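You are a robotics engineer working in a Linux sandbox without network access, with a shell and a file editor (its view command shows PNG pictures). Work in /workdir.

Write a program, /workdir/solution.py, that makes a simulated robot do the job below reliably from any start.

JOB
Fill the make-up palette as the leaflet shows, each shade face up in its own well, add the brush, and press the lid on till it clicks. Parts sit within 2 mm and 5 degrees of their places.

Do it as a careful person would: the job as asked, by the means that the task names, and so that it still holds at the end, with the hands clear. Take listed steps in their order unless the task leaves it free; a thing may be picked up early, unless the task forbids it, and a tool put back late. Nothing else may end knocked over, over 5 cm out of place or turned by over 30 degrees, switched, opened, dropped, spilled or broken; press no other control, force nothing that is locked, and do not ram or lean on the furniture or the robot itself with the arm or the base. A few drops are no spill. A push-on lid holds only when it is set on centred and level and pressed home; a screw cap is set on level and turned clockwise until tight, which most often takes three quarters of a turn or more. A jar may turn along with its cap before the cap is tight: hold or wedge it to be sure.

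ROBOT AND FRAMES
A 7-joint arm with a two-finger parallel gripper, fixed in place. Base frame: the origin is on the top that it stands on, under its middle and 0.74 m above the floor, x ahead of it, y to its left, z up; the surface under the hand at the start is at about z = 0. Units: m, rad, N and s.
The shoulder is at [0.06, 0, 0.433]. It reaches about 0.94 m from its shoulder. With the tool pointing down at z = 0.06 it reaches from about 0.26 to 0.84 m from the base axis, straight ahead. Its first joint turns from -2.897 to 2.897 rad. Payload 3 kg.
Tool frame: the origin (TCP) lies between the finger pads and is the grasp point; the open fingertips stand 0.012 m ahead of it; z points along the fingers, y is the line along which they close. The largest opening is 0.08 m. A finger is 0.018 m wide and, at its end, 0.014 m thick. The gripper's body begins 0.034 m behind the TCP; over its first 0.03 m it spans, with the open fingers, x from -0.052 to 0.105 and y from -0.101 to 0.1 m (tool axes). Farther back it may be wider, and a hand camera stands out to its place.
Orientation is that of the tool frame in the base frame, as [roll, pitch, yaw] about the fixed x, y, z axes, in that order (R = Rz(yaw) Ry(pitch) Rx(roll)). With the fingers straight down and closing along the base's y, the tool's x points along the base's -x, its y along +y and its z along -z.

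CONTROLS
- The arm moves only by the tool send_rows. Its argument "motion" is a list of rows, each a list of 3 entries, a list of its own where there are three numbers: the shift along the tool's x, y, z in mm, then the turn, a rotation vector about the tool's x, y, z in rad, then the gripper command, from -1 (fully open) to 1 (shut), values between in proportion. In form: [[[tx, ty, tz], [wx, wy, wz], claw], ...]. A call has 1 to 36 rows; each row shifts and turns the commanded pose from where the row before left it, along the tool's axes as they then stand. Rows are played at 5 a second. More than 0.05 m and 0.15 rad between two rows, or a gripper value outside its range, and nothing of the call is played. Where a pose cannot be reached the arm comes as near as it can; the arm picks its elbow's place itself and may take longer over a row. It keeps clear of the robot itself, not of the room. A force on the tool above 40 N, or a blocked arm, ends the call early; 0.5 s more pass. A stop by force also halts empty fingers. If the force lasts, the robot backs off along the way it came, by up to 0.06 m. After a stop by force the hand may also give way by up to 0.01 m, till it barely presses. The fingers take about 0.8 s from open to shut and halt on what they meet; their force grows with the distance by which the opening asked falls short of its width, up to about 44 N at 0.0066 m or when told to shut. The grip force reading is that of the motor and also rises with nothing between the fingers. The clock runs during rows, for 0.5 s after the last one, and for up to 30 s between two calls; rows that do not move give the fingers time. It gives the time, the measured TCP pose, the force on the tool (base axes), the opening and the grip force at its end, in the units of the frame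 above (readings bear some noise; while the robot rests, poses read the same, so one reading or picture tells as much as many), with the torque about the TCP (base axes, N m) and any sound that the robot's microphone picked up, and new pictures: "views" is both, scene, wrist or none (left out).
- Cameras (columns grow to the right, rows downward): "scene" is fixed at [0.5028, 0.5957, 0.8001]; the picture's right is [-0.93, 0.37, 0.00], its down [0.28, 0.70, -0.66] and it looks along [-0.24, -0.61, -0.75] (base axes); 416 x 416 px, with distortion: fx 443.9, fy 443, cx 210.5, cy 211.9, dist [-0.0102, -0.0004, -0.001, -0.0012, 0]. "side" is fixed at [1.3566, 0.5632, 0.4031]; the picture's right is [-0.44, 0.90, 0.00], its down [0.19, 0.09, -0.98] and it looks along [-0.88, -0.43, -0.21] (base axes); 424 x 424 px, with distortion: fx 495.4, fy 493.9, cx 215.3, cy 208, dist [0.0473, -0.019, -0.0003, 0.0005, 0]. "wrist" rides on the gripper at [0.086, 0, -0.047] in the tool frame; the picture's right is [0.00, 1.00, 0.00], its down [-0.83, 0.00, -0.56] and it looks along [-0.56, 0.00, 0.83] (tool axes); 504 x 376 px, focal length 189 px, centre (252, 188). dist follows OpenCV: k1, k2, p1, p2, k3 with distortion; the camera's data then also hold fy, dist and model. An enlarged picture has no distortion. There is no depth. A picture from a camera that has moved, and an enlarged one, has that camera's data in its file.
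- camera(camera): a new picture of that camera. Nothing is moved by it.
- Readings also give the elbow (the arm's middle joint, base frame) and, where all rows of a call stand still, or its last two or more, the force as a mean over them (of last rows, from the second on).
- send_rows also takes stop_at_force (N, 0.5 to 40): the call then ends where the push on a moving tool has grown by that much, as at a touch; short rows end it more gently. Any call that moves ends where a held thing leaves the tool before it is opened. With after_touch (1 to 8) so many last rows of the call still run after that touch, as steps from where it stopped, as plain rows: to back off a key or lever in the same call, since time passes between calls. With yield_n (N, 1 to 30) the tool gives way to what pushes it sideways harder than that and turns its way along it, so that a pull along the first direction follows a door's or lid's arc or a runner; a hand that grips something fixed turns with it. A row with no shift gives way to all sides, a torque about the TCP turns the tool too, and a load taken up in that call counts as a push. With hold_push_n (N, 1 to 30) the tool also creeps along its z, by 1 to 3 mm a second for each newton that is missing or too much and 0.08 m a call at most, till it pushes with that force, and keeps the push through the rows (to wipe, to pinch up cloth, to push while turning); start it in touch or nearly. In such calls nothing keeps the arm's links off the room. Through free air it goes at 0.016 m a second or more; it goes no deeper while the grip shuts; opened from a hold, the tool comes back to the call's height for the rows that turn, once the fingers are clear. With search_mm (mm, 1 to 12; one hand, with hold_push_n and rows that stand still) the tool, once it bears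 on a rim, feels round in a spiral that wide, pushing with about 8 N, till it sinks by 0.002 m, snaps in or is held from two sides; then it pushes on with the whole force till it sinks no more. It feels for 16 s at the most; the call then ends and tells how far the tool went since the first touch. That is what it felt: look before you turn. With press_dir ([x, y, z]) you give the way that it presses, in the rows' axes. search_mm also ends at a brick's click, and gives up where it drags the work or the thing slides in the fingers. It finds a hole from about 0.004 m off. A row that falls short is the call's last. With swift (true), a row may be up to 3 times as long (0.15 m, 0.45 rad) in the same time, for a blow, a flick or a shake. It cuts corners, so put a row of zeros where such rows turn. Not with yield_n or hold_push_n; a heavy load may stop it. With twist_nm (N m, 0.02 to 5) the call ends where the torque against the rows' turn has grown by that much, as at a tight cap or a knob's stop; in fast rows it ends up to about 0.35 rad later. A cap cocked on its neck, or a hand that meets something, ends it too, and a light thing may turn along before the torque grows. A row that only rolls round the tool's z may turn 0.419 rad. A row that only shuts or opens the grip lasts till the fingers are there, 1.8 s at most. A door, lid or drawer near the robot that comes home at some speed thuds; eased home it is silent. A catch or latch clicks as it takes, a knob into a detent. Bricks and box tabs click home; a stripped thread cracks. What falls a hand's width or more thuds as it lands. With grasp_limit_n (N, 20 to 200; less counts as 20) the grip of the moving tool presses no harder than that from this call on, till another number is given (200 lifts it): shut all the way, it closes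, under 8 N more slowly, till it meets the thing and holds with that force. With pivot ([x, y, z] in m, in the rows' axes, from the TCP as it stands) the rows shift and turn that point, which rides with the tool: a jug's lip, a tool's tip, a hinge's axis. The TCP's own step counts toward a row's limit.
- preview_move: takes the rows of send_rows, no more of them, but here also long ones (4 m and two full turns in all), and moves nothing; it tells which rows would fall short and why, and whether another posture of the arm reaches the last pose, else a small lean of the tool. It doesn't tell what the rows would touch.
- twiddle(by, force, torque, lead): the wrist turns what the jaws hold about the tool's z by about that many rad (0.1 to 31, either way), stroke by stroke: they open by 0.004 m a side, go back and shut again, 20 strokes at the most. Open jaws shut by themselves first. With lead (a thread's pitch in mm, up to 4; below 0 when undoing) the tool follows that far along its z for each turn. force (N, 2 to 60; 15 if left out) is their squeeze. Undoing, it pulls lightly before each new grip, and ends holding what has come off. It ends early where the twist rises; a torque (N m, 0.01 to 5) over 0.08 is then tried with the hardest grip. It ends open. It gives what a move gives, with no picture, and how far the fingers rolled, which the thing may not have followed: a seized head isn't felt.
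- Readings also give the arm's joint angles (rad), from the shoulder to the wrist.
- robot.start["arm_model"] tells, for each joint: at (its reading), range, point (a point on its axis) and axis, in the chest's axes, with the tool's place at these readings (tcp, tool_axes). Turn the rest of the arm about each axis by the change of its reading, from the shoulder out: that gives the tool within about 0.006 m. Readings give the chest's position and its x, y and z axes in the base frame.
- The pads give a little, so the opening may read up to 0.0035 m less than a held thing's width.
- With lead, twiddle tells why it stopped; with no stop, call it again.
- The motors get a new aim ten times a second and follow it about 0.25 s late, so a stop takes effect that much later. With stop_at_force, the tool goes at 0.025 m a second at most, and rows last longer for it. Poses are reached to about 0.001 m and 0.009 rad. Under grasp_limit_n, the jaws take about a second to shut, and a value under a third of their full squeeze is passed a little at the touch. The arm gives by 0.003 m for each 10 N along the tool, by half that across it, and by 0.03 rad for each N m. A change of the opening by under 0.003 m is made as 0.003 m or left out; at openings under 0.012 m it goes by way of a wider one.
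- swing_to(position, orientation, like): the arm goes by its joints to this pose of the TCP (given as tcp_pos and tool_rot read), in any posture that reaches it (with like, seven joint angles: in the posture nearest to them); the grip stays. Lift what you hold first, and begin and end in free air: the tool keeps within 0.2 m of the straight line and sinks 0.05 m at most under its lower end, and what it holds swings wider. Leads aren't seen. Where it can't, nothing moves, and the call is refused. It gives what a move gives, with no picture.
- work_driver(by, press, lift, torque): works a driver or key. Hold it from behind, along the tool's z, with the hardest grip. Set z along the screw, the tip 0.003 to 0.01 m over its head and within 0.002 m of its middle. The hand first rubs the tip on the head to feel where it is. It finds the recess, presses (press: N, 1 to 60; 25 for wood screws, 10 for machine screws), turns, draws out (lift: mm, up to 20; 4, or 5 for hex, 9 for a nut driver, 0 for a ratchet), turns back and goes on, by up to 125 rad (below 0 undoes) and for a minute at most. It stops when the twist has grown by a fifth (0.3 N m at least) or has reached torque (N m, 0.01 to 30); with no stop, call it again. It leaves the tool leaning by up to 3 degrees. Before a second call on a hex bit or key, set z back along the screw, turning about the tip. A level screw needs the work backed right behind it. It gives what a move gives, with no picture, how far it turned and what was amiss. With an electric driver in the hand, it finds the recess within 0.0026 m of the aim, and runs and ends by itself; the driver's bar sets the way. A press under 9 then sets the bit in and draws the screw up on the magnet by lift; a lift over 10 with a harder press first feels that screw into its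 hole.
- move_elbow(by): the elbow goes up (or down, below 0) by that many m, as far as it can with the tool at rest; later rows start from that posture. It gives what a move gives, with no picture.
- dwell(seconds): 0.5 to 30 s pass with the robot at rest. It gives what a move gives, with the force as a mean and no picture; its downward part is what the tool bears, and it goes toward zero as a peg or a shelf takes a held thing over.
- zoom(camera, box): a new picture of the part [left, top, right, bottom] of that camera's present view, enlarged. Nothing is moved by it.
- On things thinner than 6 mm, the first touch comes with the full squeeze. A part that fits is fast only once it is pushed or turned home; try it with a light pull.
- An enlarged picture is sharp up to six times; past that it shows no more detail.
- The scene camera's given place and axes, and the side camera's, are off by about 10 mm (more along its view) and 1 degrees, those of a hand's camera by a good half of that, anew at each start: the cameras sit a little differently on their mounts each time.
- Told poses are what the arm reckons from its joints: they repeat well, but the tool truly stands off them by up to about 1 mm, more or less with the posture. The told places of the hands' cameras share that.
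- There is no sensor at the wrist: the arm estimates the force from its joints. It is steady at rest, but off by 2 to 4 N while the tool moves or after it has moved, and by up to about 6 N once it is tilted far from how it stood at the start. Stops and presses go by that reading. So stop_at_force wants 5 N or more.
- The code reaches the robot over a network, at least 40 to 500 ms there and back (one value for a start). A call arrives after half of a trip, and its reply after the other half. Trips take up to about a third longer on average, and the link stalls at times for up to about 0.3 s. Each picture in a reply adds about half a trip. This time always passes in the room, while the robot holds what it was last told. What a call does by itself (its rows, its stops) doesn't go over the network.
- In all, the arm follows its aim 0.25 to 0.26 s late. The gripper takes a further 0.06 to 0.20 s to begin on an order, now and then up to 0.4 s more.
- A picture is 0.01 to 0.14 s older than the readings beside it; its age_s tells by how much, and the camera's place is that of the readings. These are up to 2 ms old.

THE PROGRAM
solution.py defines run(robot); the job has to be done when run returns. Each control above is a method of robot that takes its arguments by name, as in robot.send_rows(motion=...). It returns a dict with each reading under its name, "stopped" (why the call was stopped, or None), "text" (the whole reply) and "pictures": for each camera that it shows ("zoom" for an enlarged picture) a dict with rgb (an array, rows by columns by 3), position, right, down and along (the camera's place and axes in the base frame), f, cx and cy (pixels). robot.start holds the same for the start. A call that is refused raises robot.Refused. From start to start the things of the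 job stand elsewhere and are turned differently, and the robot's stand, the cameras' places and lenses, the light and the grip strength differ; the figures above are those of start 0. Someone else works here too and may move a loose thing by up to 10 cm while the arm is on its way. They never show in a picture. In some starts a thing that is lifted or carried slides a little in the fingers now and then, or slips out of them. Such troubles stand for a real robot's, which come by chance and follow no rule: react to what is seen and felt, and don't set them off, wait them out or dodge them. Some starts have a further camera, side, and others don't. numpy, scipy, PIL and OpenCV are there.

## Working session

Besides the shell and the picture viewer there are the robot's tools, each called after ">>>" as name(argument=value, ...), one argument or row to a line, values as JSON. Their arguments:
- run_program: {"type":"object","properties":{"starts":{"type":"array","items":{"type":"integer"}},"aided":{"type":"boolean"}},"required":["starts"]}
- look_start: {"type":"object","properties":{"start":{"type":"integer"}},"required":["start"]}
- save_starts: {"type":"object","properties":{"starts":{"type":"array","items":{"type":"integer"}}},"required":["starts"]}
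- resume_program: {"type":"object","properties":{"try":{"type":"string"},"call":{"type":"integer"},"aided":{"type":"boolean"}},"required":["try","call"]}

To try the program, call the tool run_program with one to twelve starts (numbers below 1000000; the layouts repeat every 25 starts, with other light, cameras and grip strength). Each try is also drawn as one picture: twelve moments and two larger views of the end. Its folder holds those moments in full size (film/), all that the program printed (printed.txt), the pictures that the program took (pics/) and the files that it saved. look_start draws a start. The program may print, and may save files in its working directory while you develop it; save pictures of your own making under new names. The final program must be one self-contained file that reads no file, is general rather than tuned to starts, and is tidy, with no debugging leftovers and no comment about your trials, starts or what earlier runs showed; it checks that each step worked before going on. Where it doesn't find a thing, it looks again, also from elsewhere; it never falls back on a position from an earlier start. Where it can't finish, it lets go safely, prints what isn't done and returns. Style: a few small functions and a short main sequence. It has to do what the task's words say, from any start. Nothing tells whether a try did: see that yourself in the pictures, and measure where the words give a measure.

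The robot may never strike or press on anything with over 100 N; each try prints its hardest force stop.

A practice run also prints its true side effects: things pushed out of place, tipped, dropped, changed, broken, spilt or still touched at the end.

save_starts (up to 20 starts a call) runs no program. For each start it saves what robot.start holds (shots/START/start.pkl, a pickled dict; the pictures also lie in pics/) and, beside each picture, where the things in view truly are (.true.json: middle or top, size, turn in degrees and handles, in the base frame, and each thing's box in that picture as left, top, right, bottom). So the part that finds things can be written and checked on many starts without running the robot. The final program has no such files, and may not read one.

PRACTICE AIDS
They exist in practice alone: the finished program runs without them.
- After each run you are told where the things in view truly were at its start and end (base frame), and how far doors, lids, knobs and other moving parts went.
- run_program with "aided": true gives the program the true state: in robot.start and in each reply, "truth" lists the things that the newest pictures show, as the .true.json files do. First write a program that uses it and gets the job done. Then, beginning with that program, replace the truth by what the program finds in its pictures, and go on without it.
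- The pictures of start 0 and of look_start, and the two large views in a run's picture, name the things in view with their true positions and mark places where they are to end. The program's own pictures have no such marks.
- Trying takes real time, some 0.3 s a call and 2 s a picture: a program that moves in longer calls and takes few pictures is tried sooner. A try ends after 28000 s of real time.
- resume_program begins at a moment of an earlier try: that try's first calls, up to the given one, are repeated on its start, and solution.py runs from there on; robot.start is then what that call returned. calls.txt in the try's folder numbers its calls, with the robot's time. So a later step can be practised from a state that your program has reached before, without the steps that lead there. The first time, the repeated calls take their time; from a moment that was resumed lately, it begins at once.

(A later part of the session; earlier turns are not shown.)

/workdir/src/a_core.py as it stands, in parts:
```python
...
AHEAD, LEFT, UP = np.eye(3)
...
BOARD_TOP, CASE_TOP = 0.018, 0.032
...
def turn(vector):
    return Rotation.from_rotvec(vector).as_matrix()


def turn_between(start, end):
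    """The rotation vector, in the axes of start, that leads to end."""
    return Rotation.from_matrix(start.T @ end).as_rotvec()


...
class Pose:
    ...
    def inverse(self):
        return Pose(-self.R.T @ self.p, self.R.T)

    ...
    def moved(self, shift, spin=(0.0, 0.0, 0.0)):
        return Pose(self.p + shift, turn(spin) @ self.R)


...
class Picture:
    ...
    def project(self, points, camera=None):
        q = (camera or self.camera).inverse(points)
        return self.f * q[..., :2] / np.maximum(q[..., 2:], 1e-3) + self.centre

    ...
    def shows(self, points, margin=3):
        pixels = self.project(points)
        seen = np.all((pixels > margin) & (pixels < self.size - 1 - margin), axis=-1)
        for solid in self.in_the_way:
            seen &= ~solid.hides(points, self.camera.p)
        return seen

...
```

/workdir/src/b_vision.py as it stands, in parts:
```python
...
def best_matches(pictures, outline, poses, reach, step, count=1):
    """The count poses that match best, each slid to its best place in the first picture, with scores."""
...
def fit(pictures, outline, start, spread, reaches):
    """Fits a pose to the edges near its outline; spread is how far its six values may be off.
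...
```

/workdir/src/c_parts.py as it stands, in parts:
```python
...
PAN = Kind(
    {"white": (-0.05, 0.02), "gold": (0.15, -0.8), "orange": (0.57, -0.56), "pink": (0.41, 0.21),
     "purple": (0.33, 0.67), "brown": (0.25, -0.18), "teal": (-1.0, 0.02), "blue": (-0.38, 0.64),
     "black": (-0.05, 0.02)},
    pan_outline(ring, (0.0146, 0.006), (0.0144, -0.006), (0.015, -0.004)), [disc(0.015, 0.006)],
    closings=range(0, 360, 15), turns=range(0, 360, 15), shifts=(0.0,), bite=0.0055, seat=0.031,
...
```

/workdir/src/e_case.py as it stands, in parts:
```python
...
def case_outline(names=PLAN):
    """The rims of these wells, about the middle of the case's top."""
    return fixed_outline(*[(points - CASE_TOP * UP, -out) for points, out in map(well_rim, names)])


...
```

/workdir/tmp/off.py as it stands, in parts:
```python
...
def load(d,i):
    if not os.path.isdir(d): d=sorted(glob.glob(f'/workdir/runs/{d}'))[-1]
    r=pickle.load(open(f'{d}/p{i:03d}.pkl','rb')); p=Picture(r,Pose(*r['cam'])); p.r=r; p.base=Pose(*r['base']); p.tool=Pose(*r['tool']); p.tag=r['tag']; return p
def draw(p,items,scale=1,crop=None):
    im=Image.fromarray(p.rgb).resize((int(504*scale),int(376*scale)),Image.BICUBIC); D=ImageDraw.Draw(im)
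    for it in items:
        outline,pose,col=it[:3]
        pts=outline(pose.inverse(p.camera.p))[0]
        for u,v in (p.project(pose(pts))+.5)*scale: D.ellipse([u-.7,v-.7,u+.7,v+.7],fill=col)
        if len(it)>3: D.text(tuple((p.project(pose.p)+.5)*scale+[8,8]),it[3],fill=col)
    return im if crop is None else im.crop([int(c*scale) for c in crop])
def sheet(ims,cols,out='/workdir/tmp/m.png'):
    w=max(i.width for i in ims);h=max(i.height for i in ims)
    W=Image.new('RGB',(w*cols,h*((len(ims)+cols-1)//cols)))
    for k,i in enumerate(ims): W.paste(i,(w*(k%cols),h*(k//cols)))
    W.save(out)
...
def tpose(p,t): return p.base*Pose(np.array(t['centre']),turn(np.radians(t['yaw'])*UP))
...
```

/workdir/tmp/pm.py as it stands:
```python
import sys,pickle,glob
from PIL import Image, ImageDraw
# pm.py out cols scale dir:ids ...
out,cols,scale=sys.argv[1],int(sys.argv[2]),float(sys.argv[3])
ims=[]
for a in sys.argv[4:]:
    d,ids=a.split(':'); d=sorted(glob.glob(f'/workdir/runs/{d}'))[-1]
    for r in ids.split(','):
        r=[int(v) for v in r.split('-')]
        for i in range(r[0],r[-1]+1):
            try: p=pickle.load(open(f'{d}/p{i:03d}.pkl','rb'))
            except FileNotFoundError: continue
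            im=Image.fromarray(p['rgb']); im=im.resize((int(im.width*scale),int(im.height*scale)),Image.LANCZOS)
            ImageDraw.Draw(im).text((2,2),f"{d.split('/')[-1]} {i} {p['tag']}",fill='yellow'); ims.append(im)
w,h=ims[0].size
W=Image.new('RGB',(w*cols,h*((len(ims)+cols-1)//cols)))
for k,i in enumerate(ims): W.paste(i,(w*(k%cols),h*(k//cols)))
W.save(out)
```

```bash
cd /workdir && wc -l src/*; grep -v "visit.*ok" runs/010_start9/log.txt | cut -c1-150 | head -150; tail -22 runs/010_start16/log.txt;  tail -22 runs/010_start5/log.txt
```

```text
  346 src/a_core.py
  113 src/b_vision.py
  113 src/c_parts.py
  136 src/d_room.py
   19 src/dev.py
   69 src/e_case.py
  174 src/f_find.py
  970 total
  [pic 1]  t 3.7 cpu 0.3
spot 0.807699978351593 [0.296, -0.078, 0.032] -2.3562
  [pic 2]  t 10.0 cpu 1.8
  [pic 3]  t 14.0 cpu 1.9
  [pic 4]  t 19.5 cpu 2.0
   visit [0.0011, 0.0073, 0.2096] no
   visit [0.0035, 0.0065, 0.2096] no
   visit [0.0055, 0.0049, 0.2096] no
  [pic 5]  t 23.5 cpu 2.1
view 0.8748000264167786 0.963 [0.0056, 0.01, 0.0295]
view 0.8622999787330627 0.958 [-0.0019, 0.0046, 0.0295]
view 0.8715999722480774 0.9618 [-0.0009, -0.0038, 0.03]
view 0.8705999851226807 0.9674 [0.0021, -0.0057, 0.0284]
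calib [-3.0818, -7.6083, -4.1618]
  [pic 6] search t 29.1 cpu 3.4
  [pic 7] search t 33.7 cpu 3.5
  [pic 8] search t 38.1 cpu 3.5
  [pic 9] search t 41.9 cpu 3.6
  [pic 10] search t 44.5 cpu 3.7
  [pic 11] search t 47.9 cpu 3.7
  [pic 12] search t 50.6 cpu 3.8
  [pic 13] search t 54.3 cpu 3.8
  [pic 14] search t 57.6 cpu 3.9
  [pic 15] search t 60.4 cpu 3.9
 spot 0.5807999968528748 [0.292, 0.117, 0.046]
  [pic 16] search t 69.1 cpu 6.4
  inspect lid [0.292, 0.117, 0.046] -> [0.2877, 0.1147, 0.0474] 1.1157 0.6373
   shade lid [0.13169999420642853, -0.6240000128746033, -0.43639999628067017]
  [pic 17] search t 75.8 cpu 6.6
     2nd [0.2881, 0.1147, 0.0458] 0.3979 0.6173
   shade lid [0.13199999928474426, -0.631600022315979, -0.4293999969959259]
FOUND lid [0.2881, 0.1147, 0.046] 0.0 166.7131
 spot 0.7804999947547913 [-0.1352, 0.1714, 0.024]
  [pic 18] search t 83.6 cpu 10.3
  inspect brush [-0.1352, 0.1714, 0.024] -> [-0.1354, 0.1713, 0.0205] 11.9891 0.8922
   shade brush [0.15279999375343323, -0.6779999732971191, -0.46869999170303345]
  [pic 19] search t 89.7 cpu 10.6
     2nd [-0.1361, 0.17, 0.0246] 18.0445 0.717
   shade brush [0.1501999944448471, -0.667900025844574, -0.49720001220703125]
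FOUND brush [-0.1361, 0.17, 0.024] 0.0001 143.9618
 spot 0.8447999954223633 [0.2708, -0.0746, 0.023]
  [pic 20] search t 98.3 cpu 14.2
  inspect berry [0.2708, -0.0746, 0.023] -> [0.2693, -0.0754, 0.0227] 2.637 0.7514
   shade berry [0.9210000038146973, 0.2644999921321869, -0.9469000101089478]
   visit [0.3011, -0.0796, 0.1138] no
   visit [0.2978, -0.0902, 0.1138] no
   visit [0.3006, -0.0684, 0.1138] no
  [pic 21] search t 105.4 cpu 14.4
     2nd [0.2693, -0.0764, 0.024] 0.3244 0.6693
   shade berry [0.9240999817848206, 0.26809999346733093, -0.9495999813079834]
FOUND berry [0.2693, -0.0764, 0.023] 0.0 88.2165
 spot 0.7307999730110168 [0.1856, -0.0758, 0.023]
   visit [0.2127, -0.0585, 0.1142] no
   visit [0.2051, -0.0503, 0.1142] no
   visit [0.2288, -0.0557, 0.1071] no
  [pic 22] search t 111.2 cpu 14.8
  inspect berry [0.1856, -0.0758, 0.023] -> [0.1892, -0.0761, 0.0239] 1.3573 0.9451
   shade peach [0.15700000524520874, -0.163100004196167, 0.061400000005960464]
   visit [0.2163, -0.0588, 0.115] no
   visit [0.2087, -0.0506, 0.115] no
  [pic 23] search t 113.7 cpu 15.1
     2nd [0.1892, -0.0761, 0.0241] 1.1681 0.93
   shade peach [0.15690000355243683, -0.16419999301433563, 0.04839999973773956]
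FOUND peach [0.1892, -0.0761, 0.023] 0.0 91.6491
 spot 0.9330000281333923 [-0.1568, -0.1646, 0.018]
  [pic 24] search t 121.3 cpu 17.1
  inspect white [-0.1568, -0.1646, 0.018] -> [-0.1563, -0.1658, 0.011] 5.9359 0.5428
   shade white [-0.08619999885559082, 0.04619999974966049, -0.26249998807907104]
   dark 0.14339999854564667
  [pic 25] search t 127.9 cpu 17.3
     2nd [-0.1584, -0.1637, 0.0051] 8.4808 0.3129
   shade white [-0.08799999952316284, 0.04569999873638153, -0.25769999623298645]
   dark 0.17350000143051147
     chamfer 0.2281000018119812 1.8543000221252441 0.9675 0.6668
FOUND None [-0.1584, -0.1637, 0.0051] 171.5192 -0.9852
 spot 0.919700026512146 [-0.0872, -0.1586, 0.018]
  [pic 26] search t 132.9 cpu 17.7
  inspect white [-0.0872, -0.1586, 0.018] -> [-0.0882, -0.1572, 0.0055] 6.5726 0.6914
   shade white [-0.0877000018954277, 0.0430000014603138, -0.17020000517368317]
   dark 0.3003000020980835
  [pic 27] search t 138.7 cpu 18.0
     2nd [-0.0876, -0.1575, 0.0067] 2.814 0.3492
   shade white [-0.08879999816417694, 0.04100000113248825, -0.17260000109672546]
   dark 0.289000004529953
     chamfer 0.0737999975681305 2.3266000747680664 0.9683 0.6372
FOUND None [-0.0876, -0.1575, 0.006] 180.0 66.1709
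 spot 0.9090999960899353 [-0.2236, -0.0194, 0.018]
  [pic 28] search t 142.4 cpu 18.5
  inspect white [-0.2236, -0.0194, 0.018] -> [-0.2284, -0.0099, 0.0265] 1.1716 0.8443
   shade orange [0.545199990272522, -0.5214999914169312, -0.48030000925064087]
FOUND orange [-0.2284, -0.0099, 0.024] 0.0 -95.7669
 spot 0.8640000224113464 [-0.2948, -0.0086, 0.018]
  [pic 29] search t 144.9 cpu 18.7
  inspect white [-0.2948, -0.0086, 0.018] -> [-0.2883, -0.0104, 0.0273] 0.6845 0.8067
   shade blue [-0.39469999074935913, 0.6808000206947327, -0.661300003528595]
  [pic 30] search t 149.7 cpu 19.0
     2nd [-0.2874, -0.0135, 0.0237] 175.9955 0.4211
   shade blue [-0.39469999074935913, 0.6793000102043152, -0.6586999893188477]
FOUND blue [-0.2874, -0.0135, 0.024] 0.0 -170.9793
 spot 0.8511000275611877 [-0.2384, 0.157, 0.018]
  [pic 31] search t 153.0 cpu 19.3
  inspect white [-0.2384, 0.157, 0.018] -> [-0.2328, 0.1564, 0.0262] 0.4149 0.5591
   shade pink [0.38019999861717224, 0.23639999330043793, -0.2752000093460083]
  [pic 32] search t 157.8 cpu 19.6
     2nd [-0.2349, 0.1557, 0.023] 0.9837 0.4102
   shade pink [0.38179999589920044, 0.23639999330043793, -0.2784999907016754]
FOUND pink [-0.2349, 0.1557, 0.024] 0.0 -98.7438
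 spot 0.8461999893188477 [-0.146, 0.0838, 0.018]
  [pic 33] search t 160.7 cpu 20.0
  inspect white [-0.146, 0.0838, 0.018] -> [-0.1468, 0.084, 0.0267] 0.7876 0.8143
   shade gold [0.13580000400543213, -0.7791000008583069, -0.2249000072479248]
FOUND gold [-0.1468, 0.084, 0.024] 0.0 122.1752
 spot 0.83160001039505 [-0.2164, -0.0686, 0.018]
  [pic 34] search t 163.8 cpu 20.2
  inspect white [-0.2164, -0.0686, 0.018] -> [-0.2194, -0.0709, 0.0255] 0.8044 0.7237
   shade teal [-1.0219000577926636, 0.050200000405311584, -0.2524999976158142]
FOUND teal [-0.2194, -0.0709, 0.024] 0.0 120.7751
 spot 0.8259000182151794 [-0.352, 0.0598, 0.018]
  [pic 35] search t 167.2 cpu 20.5
  inspect white [-0.352, 0.0598, 0.018] -> [-0.3505, 0.0615, 0.0252] 0.8524 0.7727
   shade white [-0.0722000002861023, 0.0908999964594841, -1.1461000442504883]
   dark -1.0537999868392944
FOUND black [-0.3505, 0.0615, 0.024] 0.0 115.8101
 spot 0.7351999878883362 [-0.316, -0.1526, 0.018]
  [pic 36] search t 170.7 cpu 20.8
  inspect white [-0.316, -0.1526, 0.018] -> [-0.3114, -0.1531, 0.0085] 1.3588 0.8333
   shade brown [0.2597000002861023, -0.17000000178813934, -1.266800045967102]
FOUND brown [-0.3114, -0.1531, 0.006] 0.0 119.983
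PART lid [0.1699, -0.368, 0.046] 0.0 31.7129
PART brush [0.509, -0.1071, 0.024] 0.0001 8.9616
PART berry [0.0481, -0.2195, 0.023] 0.0 -46.7837
PART peach [0.1049, -0.1631, 0.023] 0.0 -43.3511
PART None [0.2888, 0.1446, 0.0051] 171.5192 -135.9855
PART None [0.2431, 0.0902, 0.006] 180.0 -68.8293
PART orange [0.447, 0.0853, 0.024] 0.0 129.2329
PART blue [0.4862, 0.1297, 0.024] 0.0 54.0205
PART pink [0.5687, -0.0271, 0.024] 0.0 126.256
PART gold [0.4557, -0.0387, 0.024] 0.0 -12.8251
PART teal [0.3976, 0.1221, 0.024] 0.0 -14.2251
PART black [0.5838, 0.1212, 0.024] 0.0 -19.1901
PART brown [0.4045, 0.2453, 0.006] 0.0 -15.0173
FOUND lid [0.3078, 0.1716, 0.0436] 6.3598 86.8366
 spot 0.7930999994277954 [-0.1928, 0.1306, 0.024]
   visit [-0.1976, 0.1057, 0.1375] ok
  [pic 18] search t 73.5 cpu 10.3
  inspect brush [-0.1928, 0.1306, 0.024] -> [-0.1915, 0.1318, 0.0226] 5.5137 0.8489
   shade brush [0.12150000035762787, -0.642799973487854, 0.0012000000569969416]
   visit [-0.1661, 0.1315, 0.1361] ok
  [pic 19] search t 78.7 cpu 10.5
     2nd [-0.1922, 0.1301, 0.0252] 9.1212 0.6219
   shade brush [0.120899997651577, -0.6431000232696533, 0.009100000374019146]
FOUND brush [-0.1922, 0.1301, 0.024] 0.0001 9.2632
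 spot 0.7912999987602234 [0.2684, -0.0518, 0.023]
   visit [0.2596, -0.0373, 0.1141] ok
  [pic 20] search t 86.7 cpu 14.2
  inspect berry [0.2684, -0.0518, 0.023] -> [0.2691, -0.074, 0.0233] 1.8134 0.8826
   shade berry [0.9305999875068665, 0.24009999632835388, -1.2537000179290771]
   visit [0.2882, -0.0417, 0.108] ok
  [pic 21] search t 92.5 cpu 14.4
     2nd [0.2695, -0.0743, 0.0244] 0.353 0.6647
   shade berry [0.9307000041007996, 0.23649999499320984, -1.254699945449829]
FOUND berry [0.2695, -0.0743, 0.023] 0.0 88.2055
 spot 0.7756999731063843 [0.2816, -0.1154, 0.023]
  inspect brush [-0.1236, 0.199, 0.024] -> [-0.127, 0.1775, 0.0227] 8.3423 0.6986
   shade white [0.23250000178813934, -0.2093999981880188, -1.1791000366210938]
   visit [-0.1203, 0.1958, 0.1329] ok
  [pic 25] search t 115.8 cpu 12.8
     2nd [-0.1267, 0.1768, 0.0227] 9.7954 0.6073
   shade white [0.23489999771118164, -0.20839999616146088, -1.1783000230789185]
 spot 0.8026999831199646 [0.272, -0.0758, 0.023]
   visit [0.2639, -0.0554, 0.1091] ok
  [pic 26] search t 124.5 cpu 16.3
  inspect berry [0.272, -0.0758, 0.023] -> [0.2692, -0.0755, 0.0228] 5.6097 0.6637
   shade berry [0.9257000088691711, 0.2433999925851822, -1.2522000074386597]
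   visit [0.2818, -0.0474, 0.1061] ok
  [pic 27] search t 130.3 cpu 16.5
     2nd [0.2701, -0.0761, 0.0241] 0.3384 0.5778
   shade berry [0.9235000014305115, 0.24500000476837158, -1.2502000331878662]
FOUND berry [0.2701, -0.0761, 0.023] 0.0 -1.7714
 spot 0.7577999830245972 [0.3784, -0.0962, 0.023]
   visit [0.3806, -0.0655, 0.1063] ok
  [pic 28] search t 133.5 cpu 16.8
  inspect berry [0.3784, -0.0962, 0.023] -> [0.3608, -0.1214, 0.019] 33.8496 0.5679
   shade white [-0.11299999803304672, 0.029899999499320984, -0.5626000165939331]
   dark 0.05420000106096268
```

```bash
cd /workdir && cat >> tmp/off.py <<'E'
import json
def truth0(start):
    T={}
    for f in glob.glob(f'/workdir/shots/{start%25}/pics/*.true.json'):
        for t in json.load(open(f))['things']: T[t['name']]=t
    return T
E
cat > tmp/t8.py <<'E'
exec(open('/workdir/tmp/off.py').read())
T=truth0(9); ims=[]
for i,n in [(28,'orange'),(29,'blue'),(30,'blue'),(31,'pink'),(32,'pink'),(33,'gold'),(34,'teal'),(35,'black'),(36,'brown')]:
    p=load('010_start9',i); t=tpose(p,T[n+' eyeshadow pan'])
    s,q=best_matches([p],PAN.outline,[t],0.01,0.001)[0]
    pose,sup=fit([p],PAN.outline,q,[0.01]*3+[0.1]*3,(0.003,0.002,0.001,0.0006,0.0006))
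    print(i,n,(p.camera.R.T@(pose.p-t.p)*1e3).round(1),((pose.p-t.p)*1e3).round(1),round(sup,2),np.round(p.r['joints'],1))
    ims.append(draw(p,[(PAN.outline,t,'red')],1))
print(p.base.inverse.p)
sheet(ims,3)
E
python3 tmp/t8.py; python3 tmp/pm.py tmp/m2.png 5 0.7 010_start9:2-5,6-15,24-27 010_start5:22-28 010_start16:20-21
```

```text
28 orange [ 1.  -1.3 -2.5] [0.5 2.6 1.3] 0.67 [-1.3 -1.3  2.   2.6  1.8  1.1 -3.3]
29 blue [ 1.2 -0.8 -3.5] [0.8 2.8 2.4] 0.76 [-1.4 -1.3  2.   2.4  1.7  1.1 -3.2]
30 blue [ 0.1 -1.9 -4.6] [4.6 1.5 1.4] 0.78 [-1.5 -1.1  2.   2.5  1.9  1.1 -2.1]
31 pink [ 0.3 -2.5 -5. ] [4.7 1.4 2.7] 0.55 [-1.9 -1.3  2.   2.2  1.6  1.1 -2. ]
32 pink [-2.3 -1.2 -3. ] [ 3.5 -1.6  0.9] 0.75 [-1.8 -1.3  2.   2.3  1.9  0.8 -0.8]
33 gold [-1.8 -1.7 -3.4] [ 3.2 -2.   1.9] 0.77 [-1.8 -1.2  2.   2.5  1.7  1.  -0.8]
34 teal [-1.5 -0.9 -2.7] [ 2.4 -1.2  1.7] 0.74 [-1.3 -1.   2.1  2.6  1.7  0.9 -0.4]
35 black [-2.3 -0.7 -2.3] [ 2.9 -0.5  1.5] 0.78 [-1.8 -1.2  2.   2.1  1.5  1.  -0.3]
36 brown [-1.3 -0.5 -1.8] [ 1.9 -0.6  1.2] 0.8 [-1.2 -1.1  2.1  2.4  1.6  0.9 -0.1]
[ 0.29254346 -0.08312789  0.        ]
```

View /workdir/tmp/m2.png

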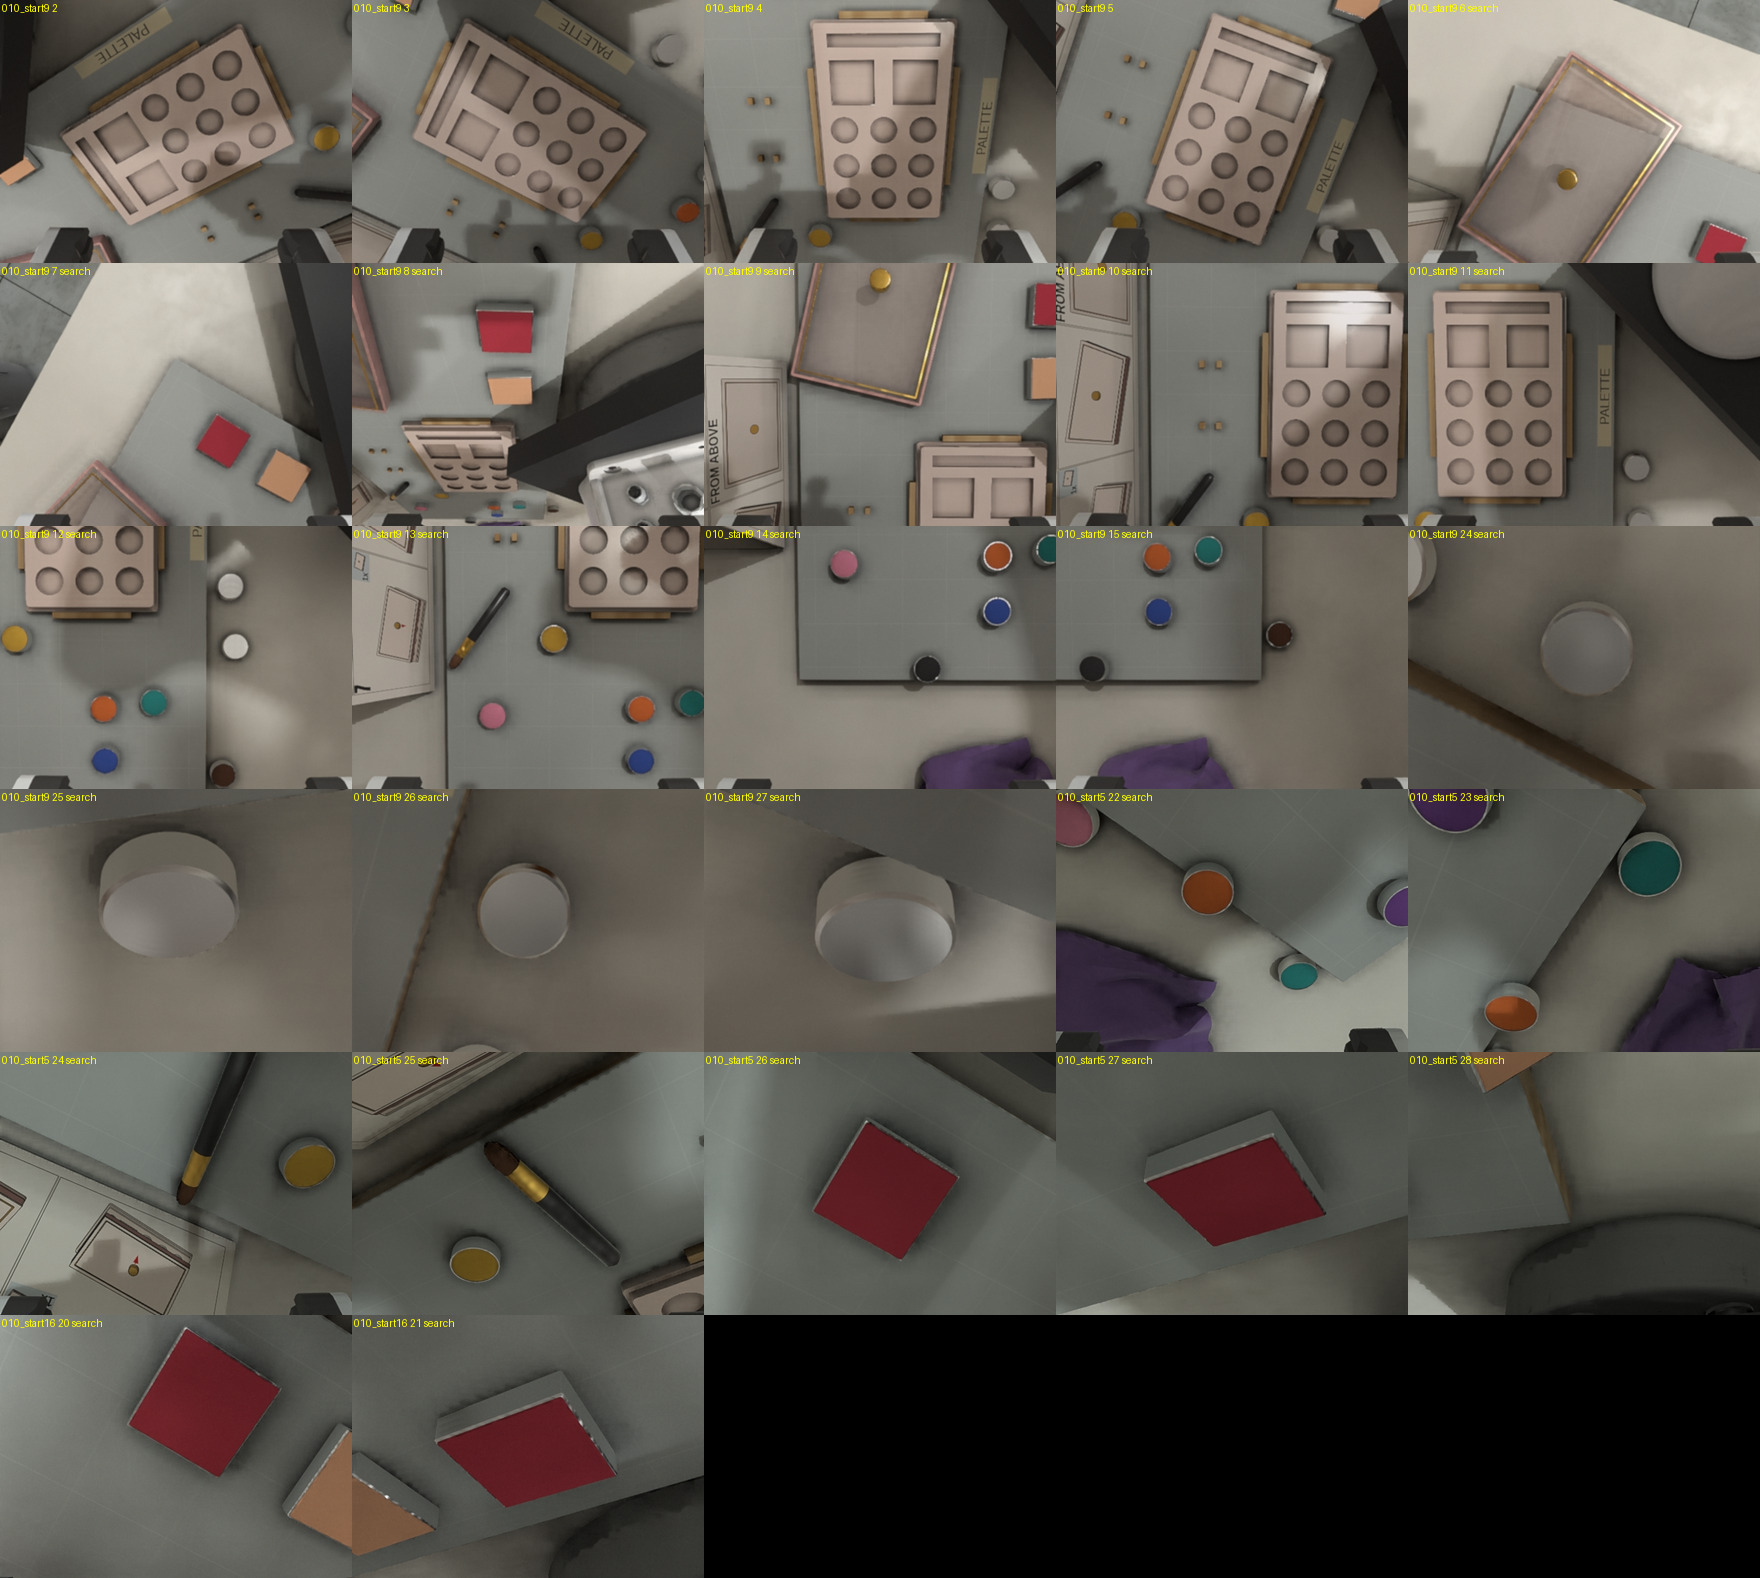

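```bash
cd /workdir && cat > tmp/jl.py <<'E'
import sys,pickle,glob,numpy as np
for d in sys.argv[1:]:
  for f in sorted(glob.glob(f'/workdir/runs/{d}/p[0-9]*.pkl')):
    r=pickle.load(open(f,'rb')); b,B=r['base']; p=B.T@(r['tool'][0]-b); z=B.T@r['tool'][1][:,2]; top=p-0.207*z
    print(f[-7:-4],np.round(r['joints'],1),'r %.2f z %.2f top_r %.2f'%(np.hypot(p[0]-.06,p[1]),p[2],np.hypot(top[0]-.06,top[1])))
E
python3 tmp/jl.py 010_start9 | head -28; python3 tmp/jl.py 010_start16;  python3 - <<'E'
import pickle
s=pickle.load(open('/workdir/shots/9/start.pkl','rb')); print(s['arm_model'])
E
grep -n "spot\|FOUND" runs/010_start5/log.txt
```

```text
001 [-0.6 -0.3  0.5  2.5  0.1  1.3 -0.1] r 0.36 z 0.36 top_r 0.44
002 [-1.1 -0.4  0.8  3.   0.9  0.8  0.3] r 0.24 z 0.21 top_r 0.28
003 [-1.  -0.4  0.9  3.   0.4  0.7 -0.3] r 0.24 z 0.21 top_r 0.30
004 [-1.2 -1.3  1.6  3.   1.3  1.2 -1.7] r 0.25 z 0.21 top_r 0.28
005 [-1.  -1.3  1.8  2.9  1.1  1.1 -1.7] r 0.25 z 0.21 top_r 0.30
006 [-2.4 -1.3  1.7  2.9  1.7  0.8 -3.3] r 0.38 z 0.26 top_r 0.30
007 [-2.5 -1.5  1.6  2.9  1.1  1.3 -1.9] r 0.26 z 0.26 top_r 0.30
008 [-2.7 -0.3  1.   3.   0.7  0.8 -3.2] r 0.25 z 0.21 top_r 0.31
009 [-1.9 -0.9  1.5  2.9  0.7  0.7 -1.9] r 0.33 z 0.26 top_r 0.34
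010 [-1.6 -1.   1.6  2.6  0.7  1.  -1.5] r 0.36 z 0.26 top_r 0.42
011 [-0.7 -1.3  1.4  3.   0.9  1.5 -1.2] r 0.19 z 0.26 top_r 0.28
012 [-1.1 -1.2  1.6  2.5  0.8  1.6 -1.1] r 0.34 z 0.26 top_r 0.44
013 [-1.7 -1.2  1.7  2.2  0.8  1.4 -1.3] r 0.46 z 0.26 top_r 0.54
014 [-1.9 -1.3  1.8  1.6  0.8  1.6 -1.1] r 0.59 z 0.26 top_r 0.68
015 [-1.4 -1.2  1.7  1.9  0.8  1.7 -0.9] r 0.50 z 0.26 top_r 0.61
016 [-2.6 -1.   1.7  2.7  1.2  0.7 -2.8] r 0.39 z 0.23 top_r 0.36
017 [-2.5 -1.1  1.6  2.8  1.4  1.1 -0. ] r 0.35 z 0.22 top_r 0.35
018 [-2.3 -1.   2.   2.2  1.4  1.3  0.1] r 0.47 z 0.14 top_r 0.51
019 [-2.1 -1.   2.   2.4  1.4  0.8 -2.3] r 0.45 z 0.14 top_r 0.45
020 [-2.7 -1.1  2.   2.9  1.6  1.  -1.6] r 0.23 z 0.12 top_r 0.27
021 [-2.7 -1.1  2.   3.   2.   1.1  0.1] r 0.22 z 0.12 top_r 0.22
022 [-2.8 -1.5  2.   2.7  1.5  1.7 -0.7] r 0.21 z 0.11 top_r 0.32
023 [-2.8 -1.5  2.   2.7  1.5  1.7 -0.8] r 0.22 z 0.11 top_r 0.32
024 [-1.1 -1.2  2.   2.7  1.7  1.4 -0.3] r 0.29 z 0.09 top_r 0.34
025 [-1.  -1.3  2.   2.9  2.   1.5 -2.9] r 0.27 z 0.09 top_r 0.28
026 [-0.7 -1.2  2.1  2.9  1.6  1.1 -1.4] r 0.23 z 0.10 top_r 0.28
027 [-1.1 -1.1  2.1  2.9  1.7  1.2 -3.6] r 0.22 z 0.09 top_r 0.27
028 [-1.3 -1.3  2.   2.6  1.8  1.1 -3.3] r 0.38 z 0.10 top_r 0.38
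001 [-0.8 -0.3  0.8  2.5  0.2  1.3 -0.2] r 0.36 z 0.36 top_r 0.44
002 [-1.3 -0.   0.4  2.8  0.6  0.6  0.7] r 0.35 z 0.21 top_r 0.37
003 [-1.2  0.   0.4  2.7 -0.1  0.7 -0.1] r 0.35 z 0.21 top_r 0.41
004 [-1.2 -0.   0.4  2.8 -0.5  0.6 -0.7] r 0.35 z 0.21 top_r 0.38
005 [-1.2 -0.   0.2  2.8 -1.3  0.1 -1.5] r 0.36 z 0.21 top_r 0.31
006 [-1.7 -0.2 -0.1  2.9 -1.6  0.3 -1.1] r 0.37 z 0.26 top_r 0.29
007 [-1.6 -0.6 -1.1  3.  -0.9  0.7 -2.1] r 0.28 z 0.24 top_r 0.28
008 [ 0.1 -0.2 -1.7  2.7 -0.2  0.7 -2.8] r 0.33 z 0.20 top_r 0.39
009 [-0.7 -0.3 -0.6  2.9 -1.5  0.5 -1. ] r 0.36 z 0.26 top_r 0.29
010 [-0.5 -0.  -0.4  2.6 -1.   0.6 -1. ] r 0.44 z 0.26 top_r 0.40
011 [-0.2 -0.3 -0.1  2.9 -0.8  0.9 -0.7] r 0.29 z 0.26 top_r 0.31
012 [-0.1  0.1 -0.1  2.4 -0.6  0.9 -0.7] r 0.45 z 0.26 top_r 0.48
013 [-0.3  0.3 -0.2  2.2 -0.7  0.8 -1.1] r 0.55 z 0.26 top_r 0.54
014 [-0.3  0.7 -0.2  1.6 -0.5  1.  -1.2] r 0.69 z 0.26 top_r 0.70
015 [-0.1  0.5 -0.1  1.8 -0.5  1.1 -0.9] r 0.61 z 0.26 top_r 0.65
016 [-1.1  0.1 -0.7  2.7 -0.6  0.2 -1.8] r 0.45 z 0.23 top_r 0.40
017 [-1.  -0.  -0.7  2.8 -0.1  0.4  0.1] r 0.38 z 0.21 top_r 0.38
018 [-0.4  0.6 -0.3  2.1  0.4  0.5  0.8] r 0.57 z 0.14 top_r 0.57
019 [-0.8  0.6  0.   2.1 -0.   0.4 -0.7] r 0.57 z 0.14 top_r 0.57
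020 [-1.   0.3 -0.5  3.  -0.   0.2 -0.4] r 0.23 z 0.11 top_r 0.28
021 [-2.2  0.3  0.3  3.  -0.1  0.2 -2.9] r 0.23 z 0.11 top_r 0.29
{'at': [-0.90757, -0.42778, -0.01117, 2.71329, -0.00681, 0.85661, -0.91403], 'range': [[-2.86234, 2.86234], [-1.72788, 1.72788], [-2.86234, 2.86234], [0.10472, 3.03687], [-2.86234, 2.86234], [-0.57596, 3.12414], [-3.64774, 2.07694]], 'point': [[0.06, 0.0, 0.0], [0.06, 0.0, 0.0], [-0.0207, 0.1033, 0.2876], [0.0248, 0.0436, 0.3218], [0.2346, -0.2292, 0.1324], [0.2346, -0.2292, 0.1324], [0.2883, -0.2988, 0.0254]], 'axis': [[0.0, 0.0, 1.0], [0.788, 0.6157, 0.0], [-0.2555, 0.327, 0.9099], [0.7942, 0.6077, 0.0046], [0.4614, -0.598, -0.6553], [0.7915, 0.6112, -0.0005], [-0.0007, 0.0001, -1.0]], 'slides': [False, False, False, False, False, False, False], 'tcp': [0.2882, -0.2988, -0.0746], 'tool_axes': [[-1.0, -0.0009, 0.0007], [-0.0009, 1.0, 0.0001], [-0.0007, 0.0001, -1.0]]}
2:spot 0.6636999845504761 [0.407, -0.27, 0.032] 3.1416
41: spot 0.5712000131607056 [0.246, 0.125, 0.046]
50:FOUND lid [0.2431, 0.1286, 0.046] 0.0 0.2419
51: spot 0.751800000667572 [-0.1208, 0.1558, 0.024]
60: spot 0.6144000291824341 [0.3796, -0.0698, 0.024]
69: spot 0.5480999946594238 [-0.3712, -0.023, 0.024]
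80: spot 0.522599995136261 [-0.1236, 0.199, 0.024]
89: spot 0.8026999831199646 [0.272, -0.0758, 0.023]
98:FOUND berry [0.2701, -0.0761, 0.023] 0.0 -1.7714
99: spot 0.7577999830245972 [0.3784, -0.0962, 0.023]
```

```bash
cd /workdir && cat > tmp/t9.py <<'E'
exec(open('/workdir/tmp/off.py').read())
for run in ('010_start9','010_start5','010_start16'):
  last=load(run,6); print(run)
  for i in (2,3,4,5,10,11):
    p=load(run,i)
    if i<6: p.camera=last.base*p.base.inverse*p.camera*Pose(*p.r['mount']).inverse*Pose(*last.r['mount'])
    t=Pose(CASE_TOP*UP)
    pose,sup=fit([p],case_outline(),t,[0.01]*3+[0.1]*3,(0.004,0.003,0.002,0.001,0.001))
    print(i,(p.camera.R.T@(pose.p-t.p)*1e3).round(1),((pose.p-t.p)*1e3).round(1),(turn_between(t.R,pose.R)*1e3).round(1),round(sup,2),np.round(p.r['joints'],1))
E
python3 tmp/t9.py; grep calib runs/009_start34/log.txt runs/010*/log.txt
```

```text
010_start9
2 [-0.2  0.3  0.3] [ 0.3  0.2 -0.2] [ 2.2 -2.1  0.5] 0.96 [-1.1 -0.4  0.8  3.   0.9  0.8  0.3]
3 [ 0.2 -0.1  0.2] [-0.1 -0.1 -0.2] [-0.   0.1  0.6] 0.96 [-1.  -0.4  0.9  3.   0.4  0.7 -0.3]
4 [-0.  -0.  -0.2] [0.1 0.  0.2] [-2.  -1.7 -0. ] 0.96 [-1.2 -1.3  1.6  3.   1.3  1.2 -1.7]
5 [ 0.  -0.1 -0.3] [0.1 0.  0.3] [ 1.1 -0.7 -1.1] 0.97 [-1.  -1.3  1.8  2.9  1.1  1.1 -1.7]
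10 [ 2.9 -0.2  0.9] [ 0.1 -2.9 -0.9] [-1.6 -1.8 -0.3] 0.94 [-1.6 -1.   1.6  2.6  0.7  1.  -1.5]
11 [-2.2  0.1  1.2] [-0.1  2.2 -1.2] [-0.4 -0.1 -1.2] 0.96 [-0.7 -1.3  1.4  3.   0.9  1.5 -1.2]
010_start5
2 [ 0.2  0.1 -0.1] [-0.1  0.1  0.1] [-0.4  1.4  0.9] 0.97 [ 0.1  0.3 -0.8  2.5  0.7  0.8  0.5]
3 [ 0.  -0.1  0.1] [ 0.  -0.  -0.2] [-1.   0.6 -0.6] 0.97 [ 0.   0.3 -0.7  2.4  0.3  0.8 -0.2]
4 [ 0.1 -0.   0.1] [ 0.1 -0.1 -0.1] [ 0.3  1.2 -0.5] 0.97 [ 0.   0.2 -0.7  2.5 -0.3  0.6 -1. ]
5 [-0.3 -0.  -0.2] [-0.3  0.   0.2] [0.  1.7 0.2] 0.94 [-0.1  0.2 -0.6  2.7 -0.7  0.1 -1.8]
10 [2.5 0.6 1.3] [ 0.2 -2.6 -1.3] [-1.6  0.   1.7] 0.95 [-0.5  0.4 -0.1  2.1 -0.5  1.1 -0.7]
11 [-1.7 -0.4  1.3] [-0.2  1.7 -1.3] [-0.7 -0.5  0. ] 0.97 [-0.3  0.1  0.   2.4 -0.4  1.1 -0.4]
010_start16
2 [-0.2 -0.2 -0.2] [ 0.1 -0.3  0.1] [-1.2 -0.8  0.7] 0.98 [-1.3 -0.   0.4  2.8  0.6  0.6  0.7]
3 [-0.2  0.1  0.2] [-0.   0.2 -0.2] [ 1.6 -0.2  0.1] 0.97 [-1.2  0.   0.4  2.7 -0.1  0.7 -0.1]
4 [ 0.   0.2 -0.1] [-0.1 -0.1  0.1] [-1.  -0.5 -0.1] 0.97 [-1.2 -0.   0.4  2.8 -0.5  0.6 -0.7]
5 [ 0.3 -0.1  0. ] [ 0.3  0.1 -0. ] [ 0.2 -1.1 -0.7] 0.97 [-1.2 -0.   0.2  2.8 -1.3  0.1 -1.5]
10 [0.9 2.3 1.2] [-0.4 -2.5 -1.1] [ 0.6 -1.9 -0.1] 0.96 [-0.5 -0.  -0.4  2.6 -1.   0.6 -1. ]
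11 [-0.7 -2.   0.9] [ 0.4  2.  -1. ] [ 1.6  0.3 -0.1] 0.98 [-0.2 -0.3 -0.1  2.9 -0.8  0.9 -0.7]
runs/009_start34/log.txt:calib [11.1, -4.1, 5.1, 5.0, 7.1, 2.4, -1.7, -4.0, -1.0] [[-0.1, -0.0, 0.1, 0.3, -0.6, -0.3], [0.0, 0.1, -0.0, 0.1, -0.1, 0.1], [0.0, 0.1, 0.0, -0.1, -0.4, -0.0], [0.1, -0.1, -0.0, 0.2, -0.1, 0.3]]
runs/010_start16/log.txt:calib [-0.8376, 1.3918, -3.5283]
runs/010_start5/log.txt:calib [0.8358, -1.9979, -10.419]
runs/010_start9/log.txt:calib [-3.0818, -7.6083, -4.1618]
```

```bash
cd /workdir && cat > tmp/ba2.py <<'E'
exec(open('/workdir/tmp/off.py').read())
outline=case_outline(); pts=outline(None)[0][::4]
runs=[(r,(2,3,4,5,9,10,11,12,13)) for r in ('010_start9','010_start5','010_start16')]+[(os.path.basename(d),(2,3,4,5,6,7,8)) for d in sorted(glob.glob('/workdir/runs/009*'))]
for run,ids in runs:
  last=load(run,6); M=Pose(*last.r['mount']); V=[]
  for i in ids:
    p=load(run,i)
    p.camera=last.base*p.base.inverse*p.camera*Pose(*p.r['mount']).inverse*M
    t=Pose(CASE_TOP*UP)
    if p.shows(t(pts)).mean()<0.45: continue
    s,q=best_matches([p],outline,[t],0.012,0.0015)[0]
    pose,sup=fit([p],outline,q,[0.01]*3+[0.1]*3,(0.003,0.003,0.002,0.001,0.001))
    if sup>0.8:
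        ok=p.shows(pose(pts)); V.append((p,ok,p.project(pose(pts[ok]))))
  def res(x):
    case=Pose(np.array([x[0],x[1],CASE_TOP]),turn(x[2]*UP)); e=Pose(x[3:6],turn(x[6:9]))
    o=[(p.project(case(pts[ok]*(1+x[9])),(p.camera*e).moved(w[:3],w[3:]))-px).ravel()/.3 for (p,ok,px),w in zip(V,x[10:].reshape(-1,6))]
    return np.r_[np.concatenate(o),x[10:]/np.tile([.0004]*3+[.001]*3,len(V))]
  x=least_squares(res,np.zeros(10+6*len(V)),x_scale=1e-3).x
  print(run,len(V),'pitch %.2f'%(45*(1+x[9])),(x[:9]*1e3).round(1),np.abs(x[10:]).max().round(4))
E
python3 tmp/ba2.py
```

```text
010_start9 6 pitch 43.96 [-0.1 -0.1 -1.3  0.3  0.   6.2 -0.3 -0.7  1. ] 0.0013
010_start5 7 pitch 44.05 [-0.2  0.  -4.   0.2  0.1  5.7 -0.1 -0.8  4.2] 0.0012
010_start16 7 pitch 44.05 [ 0.1 -0.   3.9 -0.2 -0.2  5.6 -0.5  0.5 -4. ] 0.0009
009_start12 5 pitch 44.05 [ -0.2  -0.1  86.3  -0.9   0.3   5.6   0.3   4.1 -86.4] 0.0016
009_start16 7 pitch 44.00 [ 0.1  0.1  3.5 -0.1 -0.2  5.9 -0.7  0.6 -3.4] 0.0007
009_start24 5 pitch 44.11 [-0.2 -0.2 -6.   0.1 -0.   5.2 -0.2 -0.3  5.9] 0.0008
009_start30 6 pitch 44.06 [-0.1  0.   3.  -0.2  0.2  5.5  0.1  0.9 -3. ] 0.001
009_start32 7 pitch 44.04 [-0.3 -0.2  2.5 -0.1 -0.1  6.  -0.4  0.7 -2.4] 0.0004
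009_start34 7 pitch 44.00 [ 0.3 -0.1  3.8 -0.4 -0.2  5.7 -0.2  0.7 -3.8] 0.0012
009_start36 5 pitch 44.03 [-0.4 -0.1 -8.2  0.3 -0.   5.8  0.1 -0.3  8.2] 0.001
009_start42 7 pitch 43.96 [ 0.2 -0.1 -1.6  0.1 -0.   6.   0.3 -0.2  1.7] 0.0008
009_start44 7 pitch 44.03 [-0.2 -0.4 -0.7  0.2 -0.1  5.4  0.3  0.4  0.9] 0.0015
009_start46 6 pitch 44.02 [-0.1  0.2 -0.8 -0.2  0.1  5.6  0.3  0.5  0.6] 0.0005
```

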